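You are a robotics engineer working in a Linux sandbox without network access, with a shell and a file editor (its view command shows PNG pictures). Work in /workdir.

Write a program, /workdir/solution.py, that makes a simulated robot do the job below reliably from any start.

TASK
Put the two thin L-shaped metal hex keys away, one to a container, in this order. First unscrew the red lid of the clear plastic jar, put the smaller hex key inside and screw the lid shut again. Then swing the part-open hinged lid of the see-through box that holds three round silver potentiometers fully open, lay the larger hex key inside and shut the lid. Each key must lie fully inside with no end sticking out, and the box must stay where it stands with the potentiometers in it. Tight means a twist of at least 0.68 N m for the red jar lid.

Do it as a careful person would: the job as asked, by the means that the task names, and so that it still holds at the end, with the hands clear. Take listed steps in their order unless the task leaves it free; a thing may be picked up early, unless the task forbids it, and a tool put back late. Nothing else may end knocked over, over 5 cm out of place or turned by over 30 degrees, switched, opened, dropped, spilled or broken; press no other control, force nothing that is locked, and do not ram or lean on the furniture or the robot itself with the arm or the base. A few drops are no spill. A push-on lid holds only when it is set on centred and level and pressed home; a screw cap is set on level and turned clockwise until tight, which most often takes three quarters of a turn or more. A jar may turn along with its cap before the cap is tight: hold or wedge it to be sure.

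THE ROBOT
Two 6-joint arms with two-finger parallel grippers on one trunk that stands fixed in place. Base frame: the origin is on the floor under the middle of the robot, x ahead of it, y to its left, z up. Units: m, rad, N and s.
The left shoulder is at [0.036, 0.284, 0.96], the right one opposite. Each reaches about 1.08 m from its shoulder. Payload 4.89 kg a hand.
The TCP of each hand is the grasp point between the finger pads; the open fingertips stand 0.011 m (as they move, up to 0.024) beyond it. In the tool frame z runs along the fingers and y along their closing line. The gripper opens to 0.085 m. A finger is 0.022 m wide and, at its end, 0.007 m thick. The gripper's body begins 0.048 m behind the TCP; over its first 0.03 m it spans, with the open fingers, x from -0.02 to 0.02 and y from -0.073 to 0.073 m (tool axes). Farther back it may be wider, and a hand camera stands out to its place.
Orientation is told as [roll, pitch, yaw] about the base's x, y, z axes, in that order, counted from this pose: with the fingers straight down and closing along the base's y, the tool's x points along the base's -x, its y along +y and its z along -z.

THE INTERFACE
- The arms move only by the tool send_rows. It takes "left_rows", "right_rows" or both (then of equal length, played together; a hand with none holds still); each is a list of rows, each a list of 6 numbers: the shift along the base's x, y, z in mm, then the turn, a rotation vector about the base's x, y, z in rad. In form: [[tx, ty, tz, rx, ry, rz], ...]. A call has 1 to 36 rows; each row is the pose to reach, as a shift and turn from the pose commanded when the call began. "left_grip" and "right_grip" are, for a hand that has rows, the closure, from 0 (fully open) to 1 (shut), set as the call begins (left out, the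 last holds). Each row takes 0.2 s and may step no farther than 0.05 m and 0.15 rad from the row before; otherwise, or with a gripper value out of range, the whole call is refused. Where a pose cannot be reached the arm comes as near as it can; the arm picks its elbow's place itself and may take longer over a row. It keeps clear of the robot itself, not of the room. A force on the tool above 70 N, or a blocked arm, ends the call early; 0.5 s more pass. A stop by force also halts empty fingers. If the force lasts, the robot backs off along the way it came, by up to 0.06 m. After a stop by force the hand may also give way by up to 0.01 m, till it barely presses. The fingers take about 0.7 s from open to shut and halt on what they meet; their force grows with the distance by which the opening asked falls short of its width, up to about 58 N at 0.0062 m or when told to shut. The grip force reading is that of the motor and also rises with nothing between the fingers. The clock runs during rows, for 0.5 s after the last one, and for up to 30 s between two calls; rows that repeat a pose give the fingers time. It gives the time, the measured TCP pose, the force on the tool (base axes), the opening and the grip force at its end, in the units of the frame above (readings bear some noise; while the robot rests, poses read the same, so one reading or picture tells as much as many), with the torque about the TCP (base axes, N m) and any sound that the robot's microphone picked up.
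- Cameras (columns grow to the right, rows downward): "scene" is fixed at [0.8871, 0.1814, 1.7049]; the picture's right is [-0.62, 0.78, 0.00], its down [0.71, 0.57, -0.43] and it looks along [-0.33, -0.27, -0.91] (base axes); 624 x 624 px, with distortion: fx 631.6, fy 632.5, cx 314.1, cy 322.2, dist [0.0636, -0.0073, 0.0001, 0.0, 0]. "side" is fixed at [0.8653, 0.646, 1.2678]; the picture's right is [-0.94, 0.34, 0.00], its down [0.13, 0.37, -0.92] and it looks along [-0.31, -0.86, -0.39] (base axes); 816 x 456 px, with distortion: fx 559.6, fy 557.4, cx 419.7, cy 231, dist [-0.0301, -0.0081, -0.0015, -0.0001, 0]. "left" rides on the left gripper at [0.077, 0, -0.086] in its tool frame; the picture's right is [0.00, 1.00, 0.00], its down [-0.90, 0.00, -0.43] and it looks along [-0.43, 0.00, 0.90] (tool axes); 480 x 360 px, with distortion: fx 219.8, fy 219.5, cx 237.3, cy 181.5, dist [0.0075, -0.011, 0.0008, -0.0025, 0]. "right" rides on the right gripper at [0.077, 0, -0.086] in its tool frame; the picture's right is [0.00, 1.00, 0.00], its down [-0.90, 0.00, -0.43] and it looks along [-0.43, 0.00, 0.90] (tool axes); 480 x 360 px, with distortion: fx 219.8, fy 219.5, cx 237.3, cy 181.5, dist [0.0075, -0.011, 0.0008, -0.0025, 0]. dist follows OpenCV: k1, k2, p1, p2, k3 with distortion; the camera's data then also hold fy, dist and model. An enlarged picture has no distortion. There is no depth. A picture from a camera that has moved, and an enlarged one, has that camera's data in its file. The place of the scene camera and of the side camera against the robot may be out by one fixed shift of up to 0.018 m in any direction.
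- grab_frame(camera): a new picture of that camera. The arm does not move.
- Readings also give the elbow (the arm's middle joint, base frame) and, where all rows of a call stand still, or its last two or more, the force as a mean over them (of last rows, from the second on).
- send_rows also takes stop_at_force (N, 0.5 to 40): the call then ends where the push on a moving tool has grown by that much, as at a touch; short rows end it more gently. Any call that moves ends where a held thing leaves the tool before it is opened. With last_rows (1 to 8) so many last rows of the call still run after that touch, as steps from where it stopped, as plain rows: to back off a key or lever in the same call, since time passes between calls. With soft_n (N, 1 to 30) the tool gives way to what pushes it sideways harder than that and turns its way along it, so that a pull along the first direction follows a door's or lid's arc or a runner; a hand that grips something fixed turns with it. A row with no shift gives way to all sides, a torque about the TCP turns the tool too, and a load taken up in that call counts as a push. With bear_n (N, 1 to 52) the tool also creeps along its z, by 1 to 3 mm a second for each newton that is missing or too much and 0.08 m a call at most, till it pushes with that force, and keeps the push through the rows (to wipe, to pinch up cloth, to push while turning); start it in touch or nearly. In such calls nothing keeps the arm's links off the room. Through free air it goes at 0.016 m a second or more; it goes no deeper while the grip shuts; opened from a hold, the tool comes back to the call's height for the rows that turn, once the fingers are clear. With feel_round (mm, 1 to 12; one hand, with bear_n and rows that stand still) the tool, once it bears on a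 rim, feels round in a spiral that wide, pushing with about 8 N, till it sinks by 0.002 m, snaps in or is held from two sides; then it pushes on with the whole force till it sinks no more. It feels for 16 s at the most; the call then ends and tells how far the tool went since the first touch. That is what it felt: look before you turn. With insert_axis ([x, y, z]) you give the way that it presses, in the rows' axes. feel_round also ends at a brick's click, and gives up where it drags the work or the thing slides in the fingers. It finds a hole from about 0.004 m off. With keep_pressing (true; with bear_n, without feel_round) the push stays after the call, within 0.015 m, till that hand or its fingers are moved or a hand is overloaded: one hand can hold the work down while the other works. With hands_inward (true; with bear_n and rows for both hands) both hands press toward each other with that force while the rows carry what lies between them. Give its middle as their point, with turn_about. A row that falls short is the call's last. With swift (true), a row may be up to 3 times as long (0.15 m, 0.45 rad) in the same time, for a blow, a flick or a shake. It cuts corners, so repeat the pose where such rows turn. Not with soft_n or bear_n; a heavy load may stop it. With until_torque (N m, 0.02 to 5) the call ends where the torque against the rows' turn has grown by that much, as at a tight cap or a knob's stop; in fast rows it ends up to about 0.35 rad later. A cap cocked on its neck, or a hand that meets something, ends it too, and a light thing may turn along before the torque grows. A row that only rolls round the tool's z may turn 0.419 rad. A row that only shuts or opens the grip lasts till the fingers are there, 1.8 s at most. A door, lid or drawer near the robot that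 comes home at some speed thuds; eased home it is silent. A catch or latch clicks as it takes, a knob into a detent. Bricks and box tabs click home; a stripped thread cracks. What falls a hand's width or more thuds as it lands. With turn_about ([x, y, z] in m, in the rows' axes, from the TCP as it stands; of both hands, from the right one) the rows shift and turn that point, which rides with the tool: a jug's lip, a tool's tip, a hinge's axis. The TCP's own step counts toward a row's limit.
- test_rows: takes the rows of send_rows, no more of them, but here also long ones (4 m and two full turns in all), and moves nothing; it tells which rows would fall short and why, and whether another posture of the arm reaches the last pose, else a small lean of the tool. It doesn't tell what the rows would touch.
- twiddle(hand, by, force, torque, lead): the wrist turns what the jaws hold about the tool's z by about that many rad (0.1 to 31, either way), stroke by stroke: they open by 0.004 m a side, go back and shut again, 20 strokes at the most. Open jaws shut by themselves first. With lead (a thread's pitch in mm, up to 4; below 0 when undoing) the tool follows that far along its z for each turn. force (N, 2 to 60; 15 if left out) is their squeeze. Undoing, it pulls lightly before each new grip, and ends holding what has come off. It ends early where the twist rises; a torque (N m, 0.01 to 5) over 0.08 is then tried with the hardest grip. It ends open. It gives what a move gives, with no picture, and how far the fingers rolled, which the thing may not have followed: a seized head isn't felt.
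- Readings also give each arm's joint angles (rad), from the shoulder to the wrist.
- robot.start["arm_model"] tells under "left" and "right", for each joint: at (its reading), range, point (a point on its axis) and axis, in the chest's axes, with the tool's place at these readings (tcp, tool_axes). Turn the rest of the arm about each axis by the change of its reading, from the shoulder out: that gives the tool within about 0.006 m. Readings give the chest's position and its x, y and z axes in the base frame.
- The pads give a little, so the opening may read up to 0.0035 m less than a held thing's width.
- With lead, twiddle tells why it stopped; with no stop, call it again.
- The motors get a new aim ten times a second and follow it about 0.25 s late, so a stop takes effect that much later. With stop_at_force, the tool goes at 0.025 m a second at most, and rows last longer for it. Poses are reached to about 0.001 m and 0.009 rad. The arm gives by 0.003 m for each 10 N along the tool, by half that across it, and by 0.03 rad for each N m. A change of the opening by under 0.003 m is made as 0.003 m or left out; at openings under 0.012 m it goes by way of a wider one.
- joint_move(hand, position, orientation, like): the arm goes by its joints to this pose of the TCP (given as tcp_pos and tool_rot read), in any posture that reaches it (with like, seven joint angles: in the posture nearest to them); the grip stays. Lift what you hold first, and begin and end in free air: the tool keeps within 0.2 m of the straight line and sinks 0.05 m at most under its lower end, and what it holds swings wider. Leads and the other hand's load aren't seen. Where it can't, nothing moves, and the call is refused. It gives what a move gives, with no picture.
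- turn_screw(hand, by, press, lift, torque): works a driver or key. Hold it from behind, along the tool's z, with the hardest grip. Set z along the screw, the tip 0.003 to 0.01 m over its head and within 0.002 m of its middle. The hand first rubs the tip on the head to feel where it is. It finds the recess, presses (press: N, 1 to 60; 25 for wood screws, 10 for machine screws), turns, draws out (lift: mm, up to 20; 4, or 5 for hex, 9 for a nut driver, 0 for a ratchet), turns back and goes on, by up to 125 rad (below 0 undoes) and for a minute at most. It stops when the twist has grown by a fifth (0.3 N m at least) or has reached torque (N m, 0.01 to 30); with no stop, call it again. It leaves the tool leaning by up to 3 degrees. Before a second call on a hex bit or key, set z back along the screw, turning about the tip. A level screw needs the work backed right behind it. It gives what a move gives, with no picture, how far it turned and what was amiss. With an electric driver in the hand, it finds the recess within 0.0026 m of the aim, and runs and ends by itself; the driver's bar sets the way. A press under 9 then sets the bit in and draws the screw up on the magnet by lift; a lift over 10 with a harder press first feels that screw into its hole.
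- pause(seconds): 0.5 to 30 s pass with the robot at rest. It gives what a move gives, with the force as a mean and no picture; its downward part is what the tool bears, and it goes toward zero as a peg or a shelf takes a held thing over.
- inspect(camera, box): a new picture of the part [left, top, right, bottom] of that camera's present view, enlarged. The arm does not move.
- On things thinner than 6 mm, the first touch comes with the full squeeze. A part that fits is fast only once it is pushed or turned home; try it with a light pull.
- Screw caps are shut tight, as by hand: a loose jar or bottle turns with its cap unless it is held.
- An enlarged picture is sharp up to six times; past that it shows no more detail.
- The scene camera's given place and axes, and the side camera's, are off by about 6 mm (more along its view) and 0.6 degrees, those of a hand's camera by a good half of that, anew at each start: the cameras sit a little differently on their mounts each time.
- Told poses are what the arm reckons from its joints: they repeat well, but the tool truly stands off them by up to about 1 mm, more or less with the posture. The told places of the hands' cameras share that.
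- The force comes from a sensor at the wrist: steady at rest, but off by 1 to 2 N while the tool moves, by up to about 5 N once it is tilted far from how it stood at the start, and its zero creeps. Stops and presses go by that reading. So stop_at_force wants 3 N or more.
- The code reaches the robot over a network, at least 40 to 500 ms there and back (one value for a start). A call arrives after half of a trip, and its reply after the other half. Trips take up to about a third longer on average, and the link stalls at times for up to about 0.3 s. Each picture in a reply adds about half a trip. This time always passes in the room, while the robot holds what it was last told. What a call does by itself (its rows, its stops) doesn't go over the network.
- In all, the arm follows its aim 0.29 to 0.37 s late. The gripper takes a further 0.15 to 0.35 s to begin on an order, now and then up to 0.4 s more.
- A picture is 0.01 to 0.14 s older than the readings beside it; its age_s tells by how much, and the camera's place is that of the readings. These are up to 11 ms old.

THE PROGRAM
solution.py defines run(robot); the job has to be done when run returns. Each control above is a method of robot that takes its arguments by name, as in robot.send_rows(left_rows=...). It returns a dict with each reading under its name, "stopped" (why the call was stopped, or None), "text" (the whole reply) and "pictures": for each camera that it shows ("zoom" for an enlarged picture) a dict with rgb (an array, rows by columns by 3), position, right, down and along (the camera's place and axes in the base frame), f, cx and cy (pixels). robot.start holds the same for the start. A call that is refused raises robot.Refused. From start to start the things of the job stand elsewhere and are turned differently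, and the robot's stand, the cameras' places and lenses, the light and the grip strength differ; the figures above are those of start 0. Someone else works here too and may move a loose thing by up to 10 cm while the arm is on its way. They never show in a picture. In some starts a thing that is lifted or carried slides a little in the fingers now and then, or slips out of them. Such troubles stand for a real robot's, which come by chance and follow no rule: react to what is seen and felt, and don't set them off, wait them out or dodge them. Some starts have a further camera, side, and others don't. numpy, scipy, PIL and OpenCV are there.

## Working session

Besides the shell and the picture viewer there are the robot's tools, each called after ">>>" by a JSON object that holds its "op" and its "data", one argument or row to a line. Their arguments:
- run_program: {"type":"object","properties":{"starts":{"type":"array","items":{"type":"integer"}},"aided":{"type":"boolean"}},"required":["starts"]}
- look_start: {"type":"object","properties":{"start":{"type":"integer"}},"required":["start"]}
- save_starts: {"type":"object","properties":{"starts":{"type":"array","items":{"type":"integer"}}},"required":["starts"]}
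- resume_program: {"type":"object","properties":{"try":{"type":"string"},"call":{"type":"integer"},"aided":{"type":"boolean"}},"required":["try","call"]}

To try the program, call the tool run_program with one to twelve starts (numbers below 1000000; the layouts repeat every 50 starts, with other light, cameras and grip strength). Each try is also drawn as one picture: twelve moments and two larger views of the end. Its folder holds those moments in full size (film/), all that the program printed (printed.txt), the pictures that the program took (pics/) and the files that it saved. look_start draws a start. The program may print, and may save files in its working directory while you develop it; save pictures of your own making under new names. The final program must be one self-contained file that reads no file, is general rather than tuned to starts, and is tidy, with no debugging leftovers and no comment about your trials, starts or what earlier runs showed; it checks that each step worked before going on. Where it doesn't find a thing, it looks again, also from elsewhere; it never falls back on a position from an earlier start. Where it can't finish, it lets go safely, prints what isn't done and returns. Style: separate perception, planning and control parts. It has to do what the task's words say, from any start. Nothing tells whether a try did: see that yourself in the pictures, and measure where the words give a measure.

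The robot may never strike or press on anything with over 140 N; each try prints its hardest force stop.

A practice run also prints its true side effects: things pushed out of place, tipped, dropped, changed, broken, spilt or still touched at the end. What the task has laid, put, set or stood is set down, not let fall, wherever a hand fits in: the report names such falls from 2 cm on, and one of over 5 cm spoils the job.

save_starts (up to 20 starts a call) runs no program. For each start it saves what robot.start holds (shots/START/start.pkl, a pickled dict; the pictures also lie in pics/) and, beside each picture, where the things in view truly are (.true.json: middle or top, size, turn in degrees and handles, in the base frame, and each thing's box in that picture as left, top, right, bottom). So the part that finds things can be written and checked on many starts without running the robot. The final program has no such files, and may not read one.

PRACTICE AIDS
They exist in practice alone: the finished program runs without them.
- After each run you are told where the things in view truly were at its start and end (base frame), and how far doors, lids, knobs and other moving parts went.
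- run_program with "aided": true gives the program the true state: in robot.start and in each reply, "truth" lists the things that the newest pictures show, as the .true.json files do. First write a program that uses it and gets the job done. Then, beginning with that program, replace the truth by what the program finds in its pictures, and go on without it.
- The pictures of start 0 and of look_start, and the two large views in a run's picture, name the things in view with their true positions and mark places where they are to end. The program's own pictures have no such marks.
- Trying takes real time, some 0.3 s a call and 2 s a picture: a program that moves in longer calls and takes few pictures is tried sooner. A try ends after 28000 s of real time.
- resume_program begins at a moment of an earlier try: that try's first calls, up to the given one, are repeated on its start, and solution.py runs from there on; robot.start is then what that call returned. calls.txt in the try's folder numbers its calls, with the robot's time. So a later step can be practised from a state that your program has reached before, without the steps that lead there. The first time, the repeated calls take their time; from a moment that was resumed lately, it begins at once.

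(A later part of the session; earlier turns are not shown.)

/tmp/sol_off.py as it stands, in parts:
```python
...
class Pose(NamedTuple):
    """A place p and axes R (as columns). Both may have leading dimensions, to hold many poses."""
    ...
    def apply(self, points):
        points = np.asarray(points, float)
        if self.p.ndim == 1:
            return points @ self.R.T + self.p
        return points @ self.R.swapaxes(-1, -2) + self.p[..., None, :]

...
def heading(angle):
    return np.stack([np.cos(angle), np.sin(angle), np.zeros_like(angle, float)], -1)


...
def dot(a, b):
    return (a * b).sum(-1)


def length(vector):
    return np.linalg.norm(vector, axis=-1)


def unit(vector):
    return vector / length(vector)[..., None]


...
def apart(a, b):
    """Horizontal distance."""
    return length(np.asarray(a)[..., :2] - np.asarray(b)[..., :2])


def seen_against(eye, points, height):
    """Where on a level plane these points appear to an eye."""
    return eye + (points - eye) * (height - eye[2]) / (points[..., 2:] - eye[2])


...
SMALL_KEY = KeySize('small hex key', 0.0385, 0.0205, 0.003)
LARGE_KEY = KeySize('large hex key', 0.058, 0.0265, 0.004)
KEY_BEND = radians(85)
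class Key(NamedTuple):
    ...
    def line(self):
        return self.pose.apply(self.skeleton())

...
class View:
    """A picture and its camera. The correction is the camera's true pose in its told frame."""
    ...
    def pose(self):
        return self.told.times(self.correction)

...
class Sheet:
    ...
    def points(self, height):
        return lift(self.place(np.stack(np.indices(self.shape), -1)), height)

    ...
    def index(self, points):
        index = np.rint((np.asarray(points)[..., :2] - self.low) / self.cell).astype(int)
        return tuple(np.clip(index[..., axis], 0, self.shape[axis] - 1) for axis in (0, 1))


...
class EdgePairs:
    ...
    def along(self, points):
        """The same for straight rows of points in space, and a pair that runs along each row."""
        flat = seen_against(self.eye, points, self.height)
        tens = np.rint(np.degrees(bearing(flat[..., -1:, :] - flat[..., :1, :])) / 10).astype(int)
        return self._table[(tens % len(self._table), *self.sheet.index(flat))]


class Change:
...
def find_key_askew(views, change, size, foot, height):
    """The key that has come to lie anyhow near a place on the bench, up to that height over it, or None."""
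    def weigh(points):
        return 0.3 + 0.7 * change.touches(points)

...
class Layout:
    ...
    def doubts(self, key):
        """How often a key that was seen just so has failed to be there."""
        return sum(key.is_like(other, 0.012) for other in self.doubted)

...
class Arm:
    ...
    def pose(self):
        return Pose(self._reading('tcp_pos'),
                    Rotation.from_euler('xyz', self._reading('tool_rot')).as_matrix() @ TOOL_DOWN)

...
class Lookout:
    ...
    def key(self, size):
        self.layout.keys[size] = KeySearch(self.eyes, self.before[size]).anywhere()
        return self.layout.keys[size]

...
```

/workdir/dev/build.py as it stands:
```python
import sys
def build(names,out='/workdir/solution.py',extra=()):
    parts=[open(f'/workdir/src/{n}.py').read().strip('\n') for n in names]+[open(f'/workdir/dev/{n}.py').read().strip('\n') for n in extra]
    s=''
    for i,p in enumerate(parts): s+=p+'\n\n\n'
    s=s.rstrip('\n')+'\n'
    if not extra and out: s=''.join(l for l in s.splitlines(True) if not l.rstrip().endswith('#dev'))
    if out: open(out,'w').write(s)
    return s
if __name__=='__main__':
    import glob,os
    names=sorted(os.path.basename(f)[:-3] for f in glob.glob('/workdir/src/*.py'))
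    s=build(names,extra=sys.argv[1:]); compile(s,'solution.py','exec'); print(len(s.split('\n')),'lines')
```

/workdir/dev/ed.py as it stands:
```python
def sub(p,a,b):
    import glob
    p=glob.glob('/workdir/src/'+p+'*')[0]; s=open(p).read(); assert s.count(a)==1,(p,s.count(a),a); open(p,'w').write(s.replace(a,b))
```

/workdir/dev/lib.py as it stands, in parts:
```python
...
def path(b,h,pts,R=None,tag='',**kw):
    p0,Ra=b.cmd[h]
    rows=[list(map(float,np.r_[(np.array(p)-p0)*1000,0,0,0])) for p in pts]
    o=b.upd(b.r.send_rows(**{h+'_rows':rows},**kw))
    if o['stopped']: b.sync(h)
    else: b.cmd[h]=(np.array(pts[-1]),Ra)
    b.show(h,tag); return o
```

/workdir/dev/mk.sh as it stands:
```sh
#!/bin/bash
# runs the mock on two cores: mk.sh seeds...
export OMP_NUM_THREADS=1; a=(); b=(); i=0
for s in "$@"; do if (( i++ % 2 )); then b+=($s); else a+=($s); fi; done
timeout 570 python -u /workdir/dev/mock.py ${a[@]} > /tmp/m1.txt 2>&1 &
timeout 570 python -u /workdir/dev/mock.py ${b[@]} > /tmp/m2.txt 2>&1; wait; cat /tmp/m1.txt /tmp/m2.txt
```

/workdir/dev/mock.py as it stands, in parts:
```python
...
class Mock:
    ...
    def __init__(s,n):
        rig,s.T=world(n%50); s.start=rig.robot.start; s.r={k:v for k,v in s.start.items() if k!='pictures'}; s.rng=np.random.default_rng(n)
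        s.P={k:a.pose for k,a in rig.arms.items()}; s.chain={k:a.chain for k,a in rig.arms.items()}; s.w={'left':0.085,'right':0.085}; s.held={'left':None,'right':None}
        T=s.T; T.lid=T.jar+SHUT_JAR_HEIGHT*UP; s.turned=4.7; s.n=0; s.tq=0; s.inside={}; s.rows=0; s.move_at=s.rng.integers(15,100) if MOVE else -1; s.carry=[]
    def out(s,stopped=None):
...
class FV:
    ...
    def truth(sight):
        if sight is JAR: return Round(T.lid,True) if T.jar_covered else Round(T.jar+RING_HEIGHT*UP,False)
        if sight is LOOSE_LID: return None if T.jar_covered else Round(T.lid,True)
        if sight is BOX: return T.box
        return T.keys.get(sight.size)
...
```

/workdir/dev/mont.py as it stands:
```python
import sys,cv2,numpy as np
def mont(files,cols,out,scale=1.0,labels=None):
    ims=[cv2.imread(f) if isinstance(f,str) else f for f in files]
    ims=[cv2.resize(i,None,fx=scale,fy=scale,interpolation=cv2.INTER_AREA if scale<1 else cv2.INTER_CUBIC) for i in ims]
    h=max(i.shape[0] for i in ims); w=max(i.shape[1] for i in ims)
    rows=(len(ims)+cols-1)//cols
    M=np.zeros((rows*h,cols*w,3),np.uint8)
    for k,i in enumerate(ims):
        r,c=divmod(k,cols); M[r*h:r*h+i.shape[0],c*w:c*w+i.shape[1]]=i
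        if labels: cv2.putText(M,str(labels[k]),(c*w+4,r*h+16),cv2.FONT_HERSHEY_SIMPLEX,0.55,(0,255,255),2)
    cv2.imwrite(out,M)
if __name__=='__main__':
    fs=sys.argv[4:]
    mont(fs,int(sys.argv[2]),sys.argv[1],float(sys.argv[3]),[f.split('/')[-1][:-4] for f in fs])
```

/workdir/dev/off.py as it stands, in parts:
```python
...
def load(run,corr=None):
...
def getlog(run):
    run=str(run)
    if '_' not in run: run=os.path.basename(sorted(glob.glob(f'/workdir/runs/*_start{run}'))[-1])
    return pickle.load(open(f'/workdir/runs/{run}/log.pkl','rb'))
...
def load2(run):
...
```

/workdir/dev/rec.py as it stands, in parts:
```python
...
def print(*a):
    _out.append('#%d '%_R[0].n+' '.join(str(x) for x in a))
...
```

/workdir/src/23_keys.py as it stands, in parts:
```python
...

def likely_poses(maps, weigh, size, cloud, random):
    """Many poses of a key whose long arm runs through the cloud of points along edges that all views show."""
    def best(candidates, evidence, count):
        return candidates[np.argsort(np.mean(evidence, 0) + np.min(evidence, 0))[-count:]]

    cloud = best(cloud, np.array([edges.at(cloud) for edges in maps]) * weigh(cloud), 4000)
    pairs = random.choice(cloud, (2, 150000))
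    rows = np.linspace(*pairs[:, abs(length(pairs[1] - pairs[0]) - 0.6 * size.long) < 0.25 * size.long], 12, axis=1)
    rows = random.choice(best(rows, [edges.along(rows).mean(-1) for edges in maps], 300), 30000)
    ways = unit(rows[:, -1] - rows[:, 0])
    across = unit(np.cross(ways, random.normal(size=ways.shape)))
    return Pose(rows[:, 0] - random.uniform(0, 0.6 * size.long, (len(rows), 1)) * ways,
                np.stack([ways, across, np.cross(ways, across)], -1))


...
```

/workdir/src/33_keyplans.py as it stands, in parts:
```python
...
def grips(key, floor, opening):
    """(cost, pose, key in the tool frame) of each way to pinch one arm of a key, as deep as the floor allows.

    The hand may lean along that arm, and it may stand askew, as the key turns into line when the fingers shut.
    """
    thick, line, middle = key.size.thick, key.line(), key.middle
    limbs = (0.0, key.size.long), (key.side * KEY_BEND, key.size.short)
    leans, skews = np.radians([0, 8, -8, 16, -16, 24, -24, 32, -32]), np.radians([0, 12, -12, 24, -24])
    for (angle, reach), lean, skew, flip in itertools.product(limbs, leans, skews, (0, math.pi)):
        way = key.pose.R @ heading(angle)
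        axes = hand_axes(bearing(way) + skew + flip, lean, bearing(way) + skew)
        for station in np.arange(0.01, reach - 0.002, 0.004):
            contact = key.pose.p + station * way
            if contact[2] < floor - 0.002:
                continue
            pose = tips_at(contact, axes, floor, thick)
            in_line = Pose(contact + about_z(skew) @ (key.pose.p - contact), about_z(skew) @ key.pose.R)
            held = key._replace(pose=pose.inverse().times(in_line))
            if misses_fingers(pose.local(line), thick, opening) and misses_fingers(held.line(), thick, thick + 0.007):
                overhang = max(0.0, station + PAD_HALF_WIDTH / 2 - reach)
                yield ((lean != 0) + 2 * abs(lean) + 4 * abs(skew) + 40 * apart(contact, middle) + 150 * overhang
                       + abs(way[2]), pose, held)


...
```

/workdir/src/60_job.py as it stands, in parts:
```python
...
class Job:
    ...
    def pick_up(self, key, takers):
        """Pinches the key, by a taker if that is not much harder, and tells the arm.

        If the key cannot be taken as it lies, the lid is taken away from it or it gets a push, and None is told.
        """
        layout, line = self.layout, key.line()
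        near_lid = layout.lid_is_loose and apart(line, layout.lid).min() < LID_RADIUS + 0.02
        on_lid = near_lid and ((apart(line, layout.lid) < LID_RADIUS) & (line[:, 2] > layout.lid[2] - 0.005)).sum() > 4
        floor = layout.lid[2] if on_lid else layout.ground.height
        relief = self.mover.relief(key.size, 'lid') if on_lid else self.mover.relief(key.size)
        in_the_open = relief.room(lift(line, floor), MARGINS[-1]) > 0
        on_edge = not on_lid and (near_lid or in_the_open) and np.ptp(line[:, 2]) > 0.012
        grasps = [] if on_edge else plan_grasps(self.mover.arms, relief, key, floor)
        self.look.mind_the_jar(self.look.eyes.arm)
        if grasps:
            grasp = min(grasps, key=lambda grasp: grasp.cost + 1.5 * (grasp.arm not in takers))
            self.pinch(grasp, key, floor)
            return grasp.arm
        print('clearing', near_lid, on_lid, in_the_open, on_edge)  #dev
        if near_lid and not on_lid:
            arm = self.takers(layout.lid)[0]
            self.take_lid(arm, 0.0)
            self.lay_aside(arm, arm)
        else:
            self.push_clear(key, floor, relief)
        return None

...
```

View /tmp/m.png

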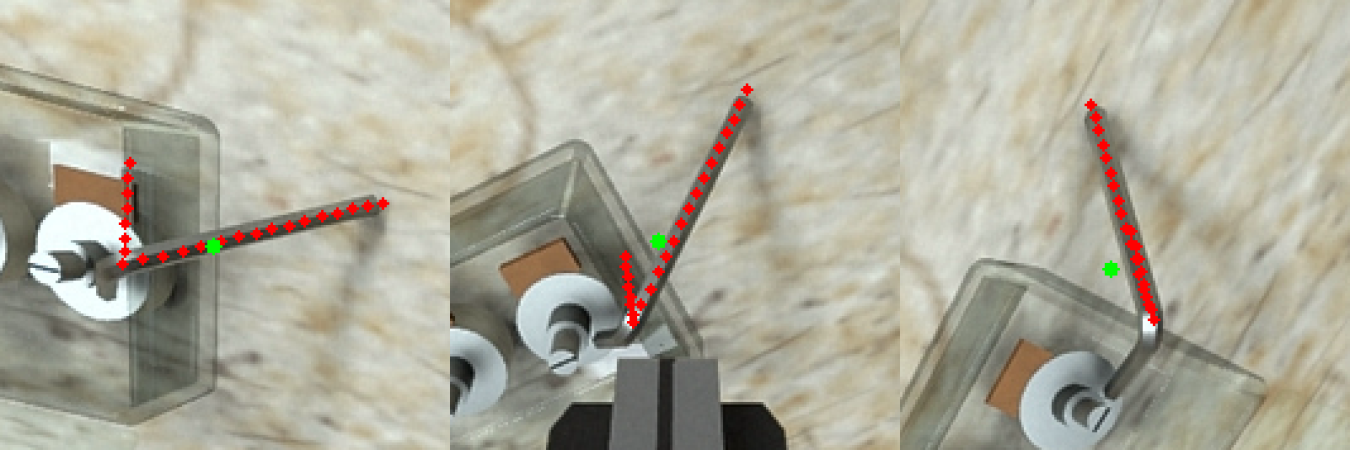

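```bash
cd /workdir && cat > /tmp/c3.py <<'EOF'
# dataset of askew view triples
exec(open('/workdir/dev/off.py').read())
import re
out=[]
for d in sorted(glob.glob('runs/02[458]_*')+glob.glob('runs/03[02]_*')):
    run=os.path.basename(d)
    if not os.path.exists(d+'/out.txt'): continue
    ms=[re.match(r'#(\d+) askew (\w+ hex key) \[(.*?)\] ([\d.]+)',l) for l in open(d+'/out.txt')]; ms=[m for m in ms if m]
    if not ms: continue
    V,L=load2(run); seen=[]
    for m in ms:
        n=int(m[1]); foot=np.array(eval(m[3])); ks=[k for k in V if isinstance(k,int) and k<=n and 'slanted' in V[k].tag][-3:]
        if len(ks)<3 or n-ks[0]>22: continue
        t=V[ks[-1]].truth[m[2]]; c=np.array(t['centre'])
        if apart(c,foot)>0.04 or sum(length(c-o)<0.002 for o in seen)>=2: continue
        seen.append(c); vs=[]
        for k in ks:
            dd=dict(V[k].__dict__); dd['told']=tuple(dd['told']); dd['correction']=tuple(dd['correction'])
            for x in ('tool','state','truth'): dd.pop(x)
            for x in list(dd):
                if isinstance(dd[x],Pose): dd[x]=('P',)+tuple(dd[x])
            dd['rgb']=cv2.imencode('.jpg',np.uint8(dd['rgb']),[1,98,cv2.IMWRITE_JPEG_SAMPLING_FACTOR,cv2.IMWRITE_JPEG_SAMPLING_FACTOR_444])[1]
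            vs.append(dd)
        out.append((run,n,m[2],foot,float(m[4]),t,vs))
    print(run,len(seen),end='; ')
pickle.dump(out,open('/tmp/askew.pkl','wb')); print(len(out),list(out[0][6][0]))
EOF
python /tmp/c3.py; cat src/20_view.py
```

```text
024_start0 0; 024_start12 0; 024_start13 0; 024_start6 0; 025_start0 0; 025_start12 0; 025_start13 0; 025_start19 0; 028_start80 0; 028_start82 0; 028_start88 0; 030_start61 13; 030_start82 2; 030_start88 14; 032_start61 13; 032_start88 8; 50 ['camera', 'rgb', 'told', 'correction', 'focal', 'centre', 'distortion', 'size', 'open', 'tag', 'call']
# ======================================================================================
# Perception: cameras
# ======================================================================================

class View:
    """A picture and its camera. The correction is the camera's true pose in its told frame."""

    def __init__(self, camera, picture, correction, hidden_by):
        self.camera, self.rgb = camera, picture['rgb']
        self.told = Pose(np.array(picture['position'], float),
                         np.column_stack([picture['right'], picture['down'], picture['along']]))
        self.correction = correction
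        self.focal = np.array([picture['f'], picture.get('fy') or picture['f']])
        self.centre = np.array([picture['cx'], picture['cy']])
        self.distortion = picture.get('dist')
        self.size = np.array(self.rgb.shape[1::-1])
        self.open = np.ones(self.rgb.shape[:2], np.uint8)
        for part in hidden_by:
            outline = cv2.convexHull(self.pixels(self.pose.local(part)).astype(np.int32))
            cv2.fillConvexPoly(self.open, outline, 0)

    @property
    def pose(self):
        return self.told.times(self.correction)

    def pixels(self, local):
        """Where points of the camera's own frame show in the picture."""
        flat = np.clip(local[..., :2] / np.maximum(local[..., 2:], 1e-3), -1.6, 1.6)
        if self.distortion is not None:
            k1, k2, p1, p2, k3 = self.distortion
            x, y, rr = flat[..., :1], flat[..., 1:], dot(flat, flat)[..., None]
            flat = flat * (1 + rr * (k1 + rr * (k2 + rr * k3)) + 2 * (p1 * y + p2 * x)) + rr * np.array([p2, p1])
        return flat * self.focal + self.centre

    def project(self, points):
        return self.pixels(self.pose.local(points))

    def rays(self, pixels):
        """Directions through pixels, in the base frame."""
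        flat = (np.asarray(pixels, float) - self.centre) / self.focal
        for _ in range(4):
            flat = flat + (pixels - self.pixels(lift(flat, 1.0))) / self.focal
        return lift(flat, 1.0) @ self.pose.R.T

    def locate(self, pixels, height):
        """Where the rays through pixels meet a level plane."""
        rays, origin = self.rays(pixels), self.pose.p
        return origin + rays * ((height - origin[2]) / rays[..., 2:])

    def sample(self, points, image=None):
        """The picture's colours at a table of points, and which of these points it shows."""
        where = self.project(points).astype(np.float32)
        values = cv2.remap(np.float32(self.rgb if image is None else image), where, None, cv2.INTER_LINEAR,
                           borderMode=cv2.BORDER_REPLICATE)
        return values, cv2.remap(self.open, where, None, cv2.INTER_NEAREST) > 0


class Sheet:
    """A level grid of square cells: rows run along x, columns along y."""

    def __init__(self, low, high, cell):
        self.low, self.cell = np.asarray(low, float)[:2], cell
        self.shape = tuple(np.round((np.asarray(high)[:2] - self.low) / cell).astype(int) + 1)

    @classmethod
    def around(cls, centre, reach, cell):
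        return cls(centre[:2] - reach, centre[:2] + reach, cell)

    def points(self, height):
        return lift(self.place(np.stack(np.indices(self.shape), -1)), height)

    def place(self, index):
        return self.low + np.asarray(index) * self.cell

    def index(self, points):
        index = np.rint((np.asarray(points)[..., :2] - self.low) / self.cell).astype(int)
        return tuple(np.clip(index[..., axis], 0, self.shape[axis] - 1) for axis in (0, 1))
```

```bash
cd /workdir && grep -m2 askew runs/025_start13/out.txt runs/024_start0/out.txt | cut -c1-200; python - <<'EOF'
exec(open('/workdir/dev/off.py').read())
import collections
for r in ('025_start13','024_start0'):
    log,ex=getlog(r); print(collections.Counter('/'.join(e['tag'].split('/')[-2:]) for e in log if e['pictures']).most_common(8))
EOF
cat > /tmp/c4.py <<'EOF'
exec(open('/workdir/dev/off.py').read())
D=pickle.load(open('/tmp/askew.pkl','rb'))
def views(vs):
    out=[]
    for d in vs:
        v=View.__new__(View); v.__dict__.update(d); v.rgb=cv2.imdecode(d['rgb'],1); v.told=Pose(*v.told); v.correction=Pose(*v.correction); out.append(v)
    return out
class C:
    def touches(s,p): return np.ones(p.shape[:-1])
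OFF={SMALL_KEY.name:(0.0145,0.0065,0),LARGE_KEY.name:(0.0227,0.008,0)}
def evaluate(part,parts):
    global print
    import builtins
    print=lambda *a:None
    for i,(run,n,name,foot,height,t,vs) in enumerate(D):
        if i%parts!=part: continue
        size=SMALL_KEY if name==SMALL_KEY.name else LARGE_KEY
        k=find_key_askew(views(vs),C(),size,foot,height)
        e=999 if k is None else round(1000*length(k.pose.apply(OFF[name])-t['centre']))
        builtins.print(f'{i}{name[0]}:{e}/{0 if k is None else round(100*k.score)}',end=' ',flush=True)
    builtins.print()
if __name__=='__main__':
    if len(sys.argv)>3: exec(open(sys.argv[3]).read())
    evaluate(int(sys.argv[1]),int(sys.argv[2]))
EOF
export OMP_NUM_THREADS=1; time (python /tmp/c4.py 0 2 > /tmp/o1 & python /tmp/c4.py 1 2 > /tmp/o2; wait); cat /tmp/o1 /tmp/o2
```

```text
runs/025_start13/out.txt:#204 askew score 0.55
runs/025_start13/out.txt:#204 askew small hex key [0.8567, -0.299, 0.861] 0.061 [ 0.874 -0.285  0.866]
runs/024_start0/out.txt:#102 askew score 0.28
runs/024_start0/out.txt:#102 askew large hex key [0.7802, -0.0242, 0.8591] 0.061 [ 0.771 -0.02   0.901]
[('glance/close_up', 132), ('_look_askew/close_up', 75), ('seems_moved/close_up', 44), ('places/close_up', 26), ('change/close_up', 25), ('_scene_views/close_up', 20), ('_hand_views/close_up', 16), ('survey/picture', 11)]
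[('glance/close_up', 49), ('_look_askew/close_up', 27), ('seems_moved/close_up', 15), ('survey/picture', 11), ('places/close_up', 10), ('change/close_up', 9), ('_scene_views/close_up', 4), ('', 1)]
0s:5/58 2s:1/60 4s:6/61 6s:1/58 8l:71/44 10l:0/58 12l:1/59 14l:19/54 16s:1/62 18s:2/62 20s:2/61 22s:1/64 24s:1/63 26s:2/72 28l:14/53 30s:11/54 32l:2/58 34l:6/48 36l:1/59 38l:9/49 40l:3/56 42s:0/52 44s:14/56 46s:2/51 48l:17/52 
1s:1/56 3s:5/61 5s:0/55 7l:68/44 9l:2/60 11l:1/57 13s:4/54 15s:1/56 17s:1/59 19s:0/58 21s:2/59 23s:1/59 25s:1/54 27l:17/49 29s:10/58 31l:3/58 33l:1/62 35l:7/48 37l:1/51 39l:1/60 41l:4/54 43s:1/53 45s:2/54 47s:1/55 49l:17/52 
real	0m59.810s
user	1m53.685s
sys	0m2.496s
```

```bash
cd /workdir && sed -i "s/and 'slanted' in V\[k\].tag/and ('slanted' in V[k].tag or '_look_askew' in V[k].tag)/" /tmp/c3.py && python /tmp/c3.py && cat > /tmp/v1.py <<'EOF'
def key_fits(maps, weigh, size, poses):
    def arm(way, reach, count):
        stations = np.r_[-0.009, -0.006, np.linspace(0.005, reach - 0.001, count), reach + 0.003, reach + 0.006]
        return poses.apply(np.outer(stations, way))
    def fit(points, counts=1.0):
        shown = np.array([edges.along(points) for edges in maps]) * weigh(points)
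        fits = (shown[..., 2:-2].mean(-1) - 0.3 * shown[..., [0, 1, -2, -1]].mean(-1)) * counts
        return 0.7 * fits.mean(0) + 0.3 * fits.min(0)
    long, short = arm(heading(0.0), size.long, 12), arm(heading(KEY_BEND), size.short, 6)
    ways = [[np.diff(seen_against(edges.eye, points[:, [2, -3]], edges.height), axis=1)[:, 0] for points in (long, short)] for edges in maps]
    hidden = np.array([dot(unit(a), unit(b)) > COS for a, b in ways])
    return 0.65 * fit(long) + 0.35 * fit(short, 1 - DISC * hidden)
COS=math.cos(radians(25)); DISC=float(os.environ.get('DISC',0.7))
EOF
export OMP_NUM_THREADS=1; r(){ python /tmp/c4.py 0 2 $1 > /tmp/o1 & python /tmp/c4.py 1 2 $1 > /tmp/o2; wait; cat /tmp/o1 /tmp/o2 | tr ' ' '\n' | grep . | sort -n | awk -F'[:/]' '{n++; if($2>6){b++; printf "%s ",$0}; s+=$3} END{print "\n",n,b,s/n}'; }; r; r /tmp/v1.py
```

```text
024_start0 7; 024_start12 4; 024_start13 4; 024_start6 2; 025_start0 8; 025_start12 4; 025_start13 16; 025_start19 8; 028_start80 1; 028_start82 0; 028_start88 0; 030_start61 13; 030_start82 2; 030_start88 14; 032_start61 13; 032_start88 8; 104 ['camera', 'rgb', 'told', 'correction', 'focal', 'centre', 'distortion', 'size', 'open', 'tag', 'call']
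3s:54/43 4s:52/49 5s:38/46 6s:55/48 11l:11/58 12l:999/0 13s:69/54 14s:52/52 26s:13/55 35s:999/0 36s:999/0 37l:32/52 43l:11/52 47l:16/53 48l:16/53 49l:18/55 50l:17/54 51l:16/53 52l:16/52 61l:68/44 62l:71/44 68l:19/54 81l:17/49 82l:14/53 83s:10/58 84s:11/54 89l:7/48 92l:9/49 98s:14/56 102l:17/52 103l:17/52 
 104 31 54.2788
0l:17/48 1l:18/48 3s:54/42 4s:54/45 5s:58/44 6s:59/46 11l:47/52 12l:999/0 13s:52/51 14s:53/52 16s:11/51 35s:999/0 36s:999/0 43l:32/48 56s:9/56 61l:67/43 62l:42/42 68l:19/54 82l:8/49 84s:12/50 89l:7/48 92l:10/50 
 104 22 52.9135
```

```bash
cd /workdir && python - <<'EOF'
s=open('/tmp/c4.py').read()
s=s.replace('''class C:
    def touches(s,p): return np.ones(p.shape[:-1])''','''class C:
    def __init__(s,c,size): s.c,s.r=np.array(c),0.55*size.long+0.005
    def touches(s,p): return apart(p,s.c)<s.r''').replace("C(),size","C(t['centre'],size),size")
open('/tmp/c4.py','w').write(s)
EOF
cat > /tmp/r.sh <<'EOF'
export OMP_NUM_THREADS=1; python /tmp/c4.py 0 2 $1 > /tmp/o1 & python /tmp/c4.py 1 2 $1 > /tmp/o2; wait; cat /tmp/o1 /tmp/o2 | tr ' ' '\n' | grep . | sort -n | awk -F'[:/]' '{n++; if($2>6){b++; printf "%s ",$0}; s+=$3} END{print "\n",n,b,s/n}'
EOF
bash /tmp/r.sh; bash /tmp/r.sh /tmp/v1.py; DISC=0.4 bash /tmp/r.sh /tmp/v1.py
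```

```text
3s:11/52 4s:10/54 11l:10/58 12l:999/0 13s:20/53 14s:18/52 26s:8/55 35s:999/0 36s:999/0 43l:11/52 47l:16/53 48l:16/53 49l:17/55 50l:17/54 51l:16/53 52l:17/53 81l:17/50 82l:25/56 83s:11/58 84s:11/54 89l:7/48 92l:10/50 98s:13/56 102l:16/52 103l:16/52 
 104 25 54.5577
3s:11/45 4s:10/47 11l:9/50 12l:999/0 13s:17/45 14s:17/46 16s:11/52 26s:8/55 35s:999/0 36s:999/0 43l:11/47 56s:10/56 82l:7/50 84s:12/50 89l:7/48 92l:10/50 
 104 16 53.0865
3s:11/48 4s:11/51 11l:8/51 12l:999/0 13s:21/46 14s:18/48 26s:9/55 35s:999/0 36s:999/0 43l:12/46 84s:12/52 89l:7/48 92l:10/50 103l:17/50 
 104 14 53.6442
```

```bash
cd /workdir && cat > /tmp/v2.py <<'EOF'
def key_fits(maps, weigh, size, poses):
    def arm(way, reach, count):
        stations = np.r_[-0.009, -0.006, np.linspace(0.005, reach - 0.001, count), reach + 0.003, reach + 0.006]
        return poses.apply(np.outer(stations, way))
    def fit(points, counts, says):
        shown = np.array([edges.along(points) for edges in maps]) * weigh(points)
        fits = (shown[..., 2:-2].mean(-1) - 0.3 * shown[..., [0, 1, -2, -1]].mean(-1)) * counts
        return 0.7 * (fits * says).sum(0) / says.sum(0) + 0.3 * (fits + (1 - says) * SL).min(0)
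    long, short = arm(heading(0.0), size.long, 12), arm(heading(KEY_BEND), size.short, 6)
    ways = np.array([[np.diff(seen_against(edges.eye, points[:, [2, -3]], edges.height), axis=1)[:, 0] for edges in maps] for points in (long, short)])
    hidden = dot(*unit(ways)) > COS
    says = np.clip(length(ways) / FULL, 0.05, 1)
    return 0.65 * fit(long, 1, says[0]) + 0.35 * fit(short, 1 - DISC * hidden, says[1])
COS=math.cos(radians(25)); DISC=float(os.environ.get('DISC',0.5)); FULL=float(os.environ.get('FULL',0.008)); SL=float(os.environ.get('SL',0.5))
EOF
DISC=0.55 bash /tmp/r.sh /tmp/v1.py; bash /tmp/r.sh /tmp/v2.py;  FULL=0.012 SL=0.3 bash /tmp/r.sh /tmp/v2.py
```

```text
3s:11/46 4s:10/48 11l:8/50 12l:999/0 13s:18/46 14s:18/47 16s:11/52 26s:8/56 35s:999/0 36s:999/0 43l:12/47 56s:10/56 82l:7/51 84s:12/51 89l:7/48 92l:10/50 
 104 16 53.3942
3s:11/50 4s:10/54 11l:9/51 12l:999/0 13s:17/47 14s:18/47 26s:9/55 35s:999/0 36s:999/0 43l:10/47 82l:7/53 84s:11/55 92l:10/50 
 104 13 54.2885
3s:11/50 4s:10/55 11l:8/52 12l:999/0 13s:11/50 14s:11/50 26s:9/55 35s:999/0 36s:999/0 43l:11/46 84s:12/55 92l:10/50 
 104 12 54.5192
```

```bash
cd /workdir && cat > /tmp/e3.py <<'EOF'
exec(open('/workdir/dev/ed.py').read())
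s=open('/workdir/src/23_keys.py').read()
a=s.index('def key_fits'); b=s.index('def likely_poses')
s=s[:a]+'''def key_fits(maps, weigh, size, poses):
    """How well a key in each of these poses in space fits the edges of several views.

    A view has less say about an arm that points at it, and about a short arm that it shows on top of the long one.
    """
    def arm(way, reach, count):
        stations = np.r_[-0.009, -0.006, np.linspace(0.005, reach - 0.001, count), reach + 0.003, reach + 0.006]
        points = poses.apply(np.outer(stations, way))
        shown = np.array([edges.along(points) for edges in maps]) * weigh(points)
        ends = np.array([seen_against(edges.eye, points[:, [2, -3]], edges.height) for edges in maps])
        return shown[..., 2:-2].mean(-1) - 0.3 * shown[..., [0, 1, -2, -1]].mean(-1), ends[:, :, 1] - ends[:, :, 0]

    def overall(fits, spans):
        say = np.clip(length(spans) / 0.012, 0.05, 1)
        return 0.7 * np.average(fits, 0, say) + 0.3 * (fits + 0.3 * (1 - say)).min(0)

    long, long_spans = arm(heading(0.0), size.long, 12)
    short, short_spans = arm(heading(KEY_BEND), size.short, 6)
    on_top = dot(unit(long_spans), unit(short_spans)) > math.cos(radians(25))
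    return 0.65 * overall(long, long_spans) + 0.35 * overall(short * (1 - on_top / 2), short_spans)


'''+s[b:]
open('/workdir/src/23_keys.py','w').write(s)
sub('60','''        on_edge = not on_lid and (near_lid or in_the_open) and np.ptp(line[:, 2]) > 0.012
        grasps = [] if on_edge else plan_grasps''','''        on_edge = not on_lid and (near_lid or in_the_open) and np.ptp(line[:, 2]) > 0.012
        grasps = [] if on_edge and not layout.doubts(key) else plan_grasps''')
sub('33','''    The hand may lean along that arm, and it may stand askew, as the key turns into line when the fingers shut.
''','''    The hand may lean along that arm, and it may stand askew, as the key turns into line when the fingers shut.
    Of a key that is not level, the long arm is the one that is known for sure.
''')
sub('33','''    limbs = (0.0, key.size.long), (key.side * KEY_BEND, key.size.short)
''','''    limbs = (0.0, key.size.long, 0.0), (key.side * KEY_BEND, key.size.short, 0.0 if key.is_level else 3.0)
''')
sub('33','for (angle, reach), lean, skew, flip in','for (angle, reach, risk), lean, skew, flip in')
sub('33','''                       + abs(way[2]), pose, held)''','''                       + abs(way[2]) + risk, pose, held)''')
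EOF
python /tmp/e3.py && bash /tmp/r.sh; python dev/build.py; SLIP=0.3 MOVE=1 dev/mk.sh 14 15 16 17 18 19 20 21 22 23 24 25 26 27 | cut -c1-260
```

```text
3s:11/50 4s:10/55 11l:8/52 12l:999/0 13s:11/50 14s:11/50 26s:9/55 35s:999/0 36s:999/0 43l:11/46 84s:12/55 92l:10/50 
 104 12 54.5192
2539 lines
14 198 calls 69 pics 1766 rows 14s 2  ['MOVED 28 [ 0.884 -0.287  0.86 ]', '"open the jar": the left hand did not get hold of the jar.', '"open the jar": the hands find no room at the jar.', 'MOVED back'] 
16 174 calls 51 pics 1571 rows 11s 2  ['MOVED 65 [ 0.87  -0.178  0.86 ]'] 
18 209 calls 76 pics 1895 rows 16s 2  ['MOVED 96 [ 0.868 -0.114  0.86 ]', '"put the small key into the jar": the jar has been moved.'] 
20 229 calls 86 pics 2095 rows 20s 2  ['MOVED 93 [ 0.815 -0.138  0.86 ]', '"put the small key into the jar": the jar has been moved.'] 
22 265 calls 92 pics 2531 rows 22s 2  ['MOVED 81 [ 0.919 -0.135  0.86 ]', '"put the small key into the jar": the jar has been moved.', '"put the small key into the jar": the right hand does not get into the jar.', 'MOVED back'] 
24 171 calls 51 pics 1576 rows 11s 2  ['MOVED 63 [ 0.825 -0.224  0.86 ]'] 
26 267 calls 114 pics 2544 rows 23s 2  ['MOVED 88 [ 0.796 -0.047  0.86 ]', '"put the small key into the jar": the small hex key was not set down.', 'MOVED back'] 
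15 295 calls 126 pics 2840 rows 27s 2  ['MOVED 100 [ 0.753 -0.124  0.86 ]', "BUMP 100 -0.066 ['achieve', 'stow_small_key', 'lay_down', 'go', '_travel']", '"put the small key into the jar": the jar has been moved.', 'MOVED back'] 
17 193 calls 64 pics 1720 rows 13s 2  ['MOVED 78 [ 0.778 -0.21   0.86 ]', '"put the small key into the jar": the jar has been moved.'] 
19 173 calls 51 pics 1663 rows 11s 2  ['MOVED 65 [ 0.74  -0.126  0.86 ]'] 
21 210 calls 80 pics 1812 rows 21s 2  ['MOVED 60 [ 0.84  -0.298  0.86 ]', '"screw the jar shut": the hands find no room at the jar.', 'MOVED back'] 
23 30 calls 27 pics 395 rows 11s 0  ['MOVED 18 [ 0.921 -0.056  0.86 ]', '"open the jar": the hands find no room at the jar.'] ['Not done: open the jar, put the small ke']
25 172 calls 51 pics 1608 rows 12s 2  ['MOVED 63 [ 0.773 -0.17   0.86 ]'] 
27 16 calls 0 pics 212 rows 0s 0 and len(rows)>8 and 'jar' not in s.held.values() and not any(a.flipped and apart(a.pose.p,T.jar)<0.06 for a in JOB[0].mover.arms): s.move_jar(); s.move_at=-1 ~~~^^^ IndexError: list index out of range  
```

```bash
cd /workdir && sed -i 's/s.move_at=s.rng.integers(15,100)/s.move_at=s.rng.integers(19,100)/' dev/mock.py && cat src/34_lidplans.py && grep -h "plastic jar" /dev/null; python - <<'EOF'
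exec(open('/workdir/dev/off.py').read())
# all moves of things by "someone" in the recorded runs
for d in sorted(glob.glob('runs/02[2-9]*')+glob.glob('runs/03*')):
    if not os.path.exists(d+'/log.pkl'): continue
    log,ex=getlog(os.path.basename(d)); last={}
    for e in log:
        for n in ('plastic jar','clear parts box'):
            if n in e['truth']:
                c=np.array(e['truth'][n]['centre'])
                if n in last and apart(c,last[n])>0.02 and 'put_jar_back' not in e['tag'] and 'there_and' not in e['tag']: print(os.path.basename(d),e['call'],n,last[n][:2],(c-last[n])[:2],e['tag'][-50:])
                last[n]=c
EOF
```

```text
# ======================================================================================
# Planning: the jar's lid and the box's flap
# ======================================================================================

RUN_UP, STROKE, THREAD_PITCH = 0.07, radians(96), 0.003


class Hold(NamedTuple):
    """One hand holds the jar from the side, pointing along a way, while the other turns the lid from above."""
    holder: object
    turner: object
    way: float
    lean: float

    def holding(self, foot):
        """The holder's pose, as low on the jar as its wrist allows."""
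        axes = hand_axes(self.way + math.pi, self.lean, self.way)
        return Pose(foot + (0.008 - (hand_points(FULL_OPENING) @ axes[2]).min()) * UP, axes).backed(0.004)

    def ready(self, foot):
        """Where the holder changes its posture, in free air."""
        return self.holding(foot).backed(0.18).shifted(0.17 * UP)

    def turning(self, top, share):
        """The turner's pose at the lid's top, at a share from 0 to 1 of a stroke that undoes it."""
        return Pose(top, hand_axes(self.way + (share - 0.5) * STROKE))


def plan_hold(arms, relief, foot):
    skin, options = hand_points(FULL_OPENING), []
    for (holder, turner), swing, lean in itertools.product(itertools.permutations(arms),
                                                           np.radians(np.arange(-40, 61, 10)), np.radians([75, 80])):
        hold = Hold(holder, turner, bearing(foot - holder.chain.base) + swing, lean)
        run_up = stack([hold.holding(foot).backed(way) for way in np.linspace(0, RUN_UP, 6)] + [hold.ready(foot)])
        strokes = stack([hold.turning(foot + (SHUT_JAR_HEIGHT + rise) * UP, share)
                         for rise in (0.0, 0.04) for share in np.linspace(0, 1, 9)])
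        margins = margin_of(holder, relief, run_up, skin, flipped=True), margin_of(turner, relief, strokes, skin)
        options.append((sum(margin_cost(margin.min()) for margin in margins) + abs(swing - 0.15) + 4 * lean, hold))
    cost, hold = min(options, key=lambda option: option[0])
    if np.isinf(cost):
        raise Trouble('the hands find no room at the jar')
    return hold


def plan_lid_grip(arm, relief, top, yaw):
    """(cost, pose) of the open hand about a lid with that top, turned as near to a yaw as may be."""
    swings, skin = np.radians(np.arange(-180, 180, 15)), hand_points(FULL_OPENING)
    poses = stack([Pose(top, hand_axes(yaw + swing)) for swing in swings])
    margin = np.minimum(*(margin_of(arm, relief, poses.shifted(rise * UP), skin) for rise in (0.0, 0.05)))
    cost = margin_cost(margin) + 0.4 * abs(swings)
    return cost.min(), poses.pick(cost.argmin())


def plan_lid_rest(arm, relief, foot):
    """The pose in which the hand lays the lid on a free spot near the jar."""
    for spot in free_spots(relief, foot - 0.05 * heading(0.0), 0.055)[:400]:
        if arm.chain.solve(Pose(spot + 0.16 * UP, hand_axes(0.0)))[0][2] > 0.6:
            cost, pose = plan_lid_grip(arm, relief, spot + LID_HEIGHT * UP, bearing(-arm.pose.R[:, 0]))
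            if cost < 1.0:
                return pose
    raise Trouble('no free place for the jar lid')


def plan_jar_grip(arms, relief, foot, other_foot):
    """(arm, pose) of a grip from above on the jar's top, which the hand can keep as far as the other place."""
    skin, options = hand_points(FULL_OPENING), []
    for arm, yaw, lean in itertools.product(arms, np.radians(np.arange(-180, 180, 15)), np.radians(range(-36, 37, 12))):
        poses = stack([Pose(place + (JAR_HEIGHT + rise) * UP, hand_axes(yaw, lean))
                       for place in (foot, other_foot) for rise in (0.0, 0.04)])
        options.append((margin_cost(margin_of(arm, relief, poses, skin).min()) + abs(lean), arm, poses.pick(0)))
    cost, arm, pose = min(options, key=lambda option: option[0])
    if np.isinf(cost) or relief.room(circle(other_foot, JAR_RADIUS), 0.0) < 0:
        raise Trouble('the jar cannot be put back')
    return arm, pose


def flap_push(arms, relief, box, leans, corner_side, corner_path):
    """(arm, poses) that lead a corner of the shut fingertips along a path in the box's frame; it depends on the lean."""
    corner, skin = np.array([corner_side * PAD_HALF_WIDTH, 0, fingertip(0)]), hand_points(0.0)
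    for lean, arm in itertools.product(np.radians(leans), sorted(arms, key=lambda arm: apart(arm.chain.base, box.pose.p))):
        axes = box.pose.R @ hand_axes(0.0, lean)
        poses = [Pose(place - axes @ corner, axes) for place in box.pose.apply(corner_path(lean))]
        if margin_of(arm, relief, stack(poses), skin).all():
            return arm, poses
    raise Trouble('no hand reaches the lid of the box')


def plan_flap_opening(arms, relief, box, beyond):
    """The fingertips come in under the flap, push it back to its stop (or that far beyond) and draw away."""
    first, last = max(box.angle - radians(15), radians(25)), FLAP_OPEN - radians(1.5) + beyond
    arc = [flap_point(angle, 0.052) for angle in np.linspace(first, last, 2 + math.ceil((last - first) / 0.1))]
    entry = np.linspace(arc[0] + (-0.04, 0, 0.013), arc[0], 5)
    exit_ = np.linspace(arc[-1], arc[-1] + (-0.035, 0, 0.03), 5)
    return flap_push(arms, relief, box, (50, 42, 34, 58), -1, lambda lean: np.vstack([entry, arc, exit_]))


def plan_flap_closing(arms, relief, box):
    """The fingertips come down behind the flap and draw it forward, without sliding on it, until it is nearly shut."""
    def corner_path(lean):
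        reach, overlap, fingers = FLAP_LENGTH + FLAP_TAB, 0.012, hand_axes(0.0, lean)[:, 2]
        arc = [flap_point(angle, reach) + overlap * fingers if angle > math.pi / 2 - lean else
               flap_point(angle, reach - overlap) for angle in np.arange(FLAP_OPEN + radians(10), radians(8), -0.09)]
        return np.vstack([np.linspace(arc[0] + 0.035 * UP, arc[0], 5), arc])

    return flap_push(arms, relief, box, (12, 18, 24, 30, 36, 42), 1, corner_path)
027_start73 94 plastic jar [ 0.87  -0.121] [0.09  0.032] _place/_look_near/_look_at/_face/go/_travel/follow
032_start88 133 plastic jar [ 0.82  -0.221] [-0.019 -0.057] /near/_askew/slanted_views/_face/go/_travel/follow
```

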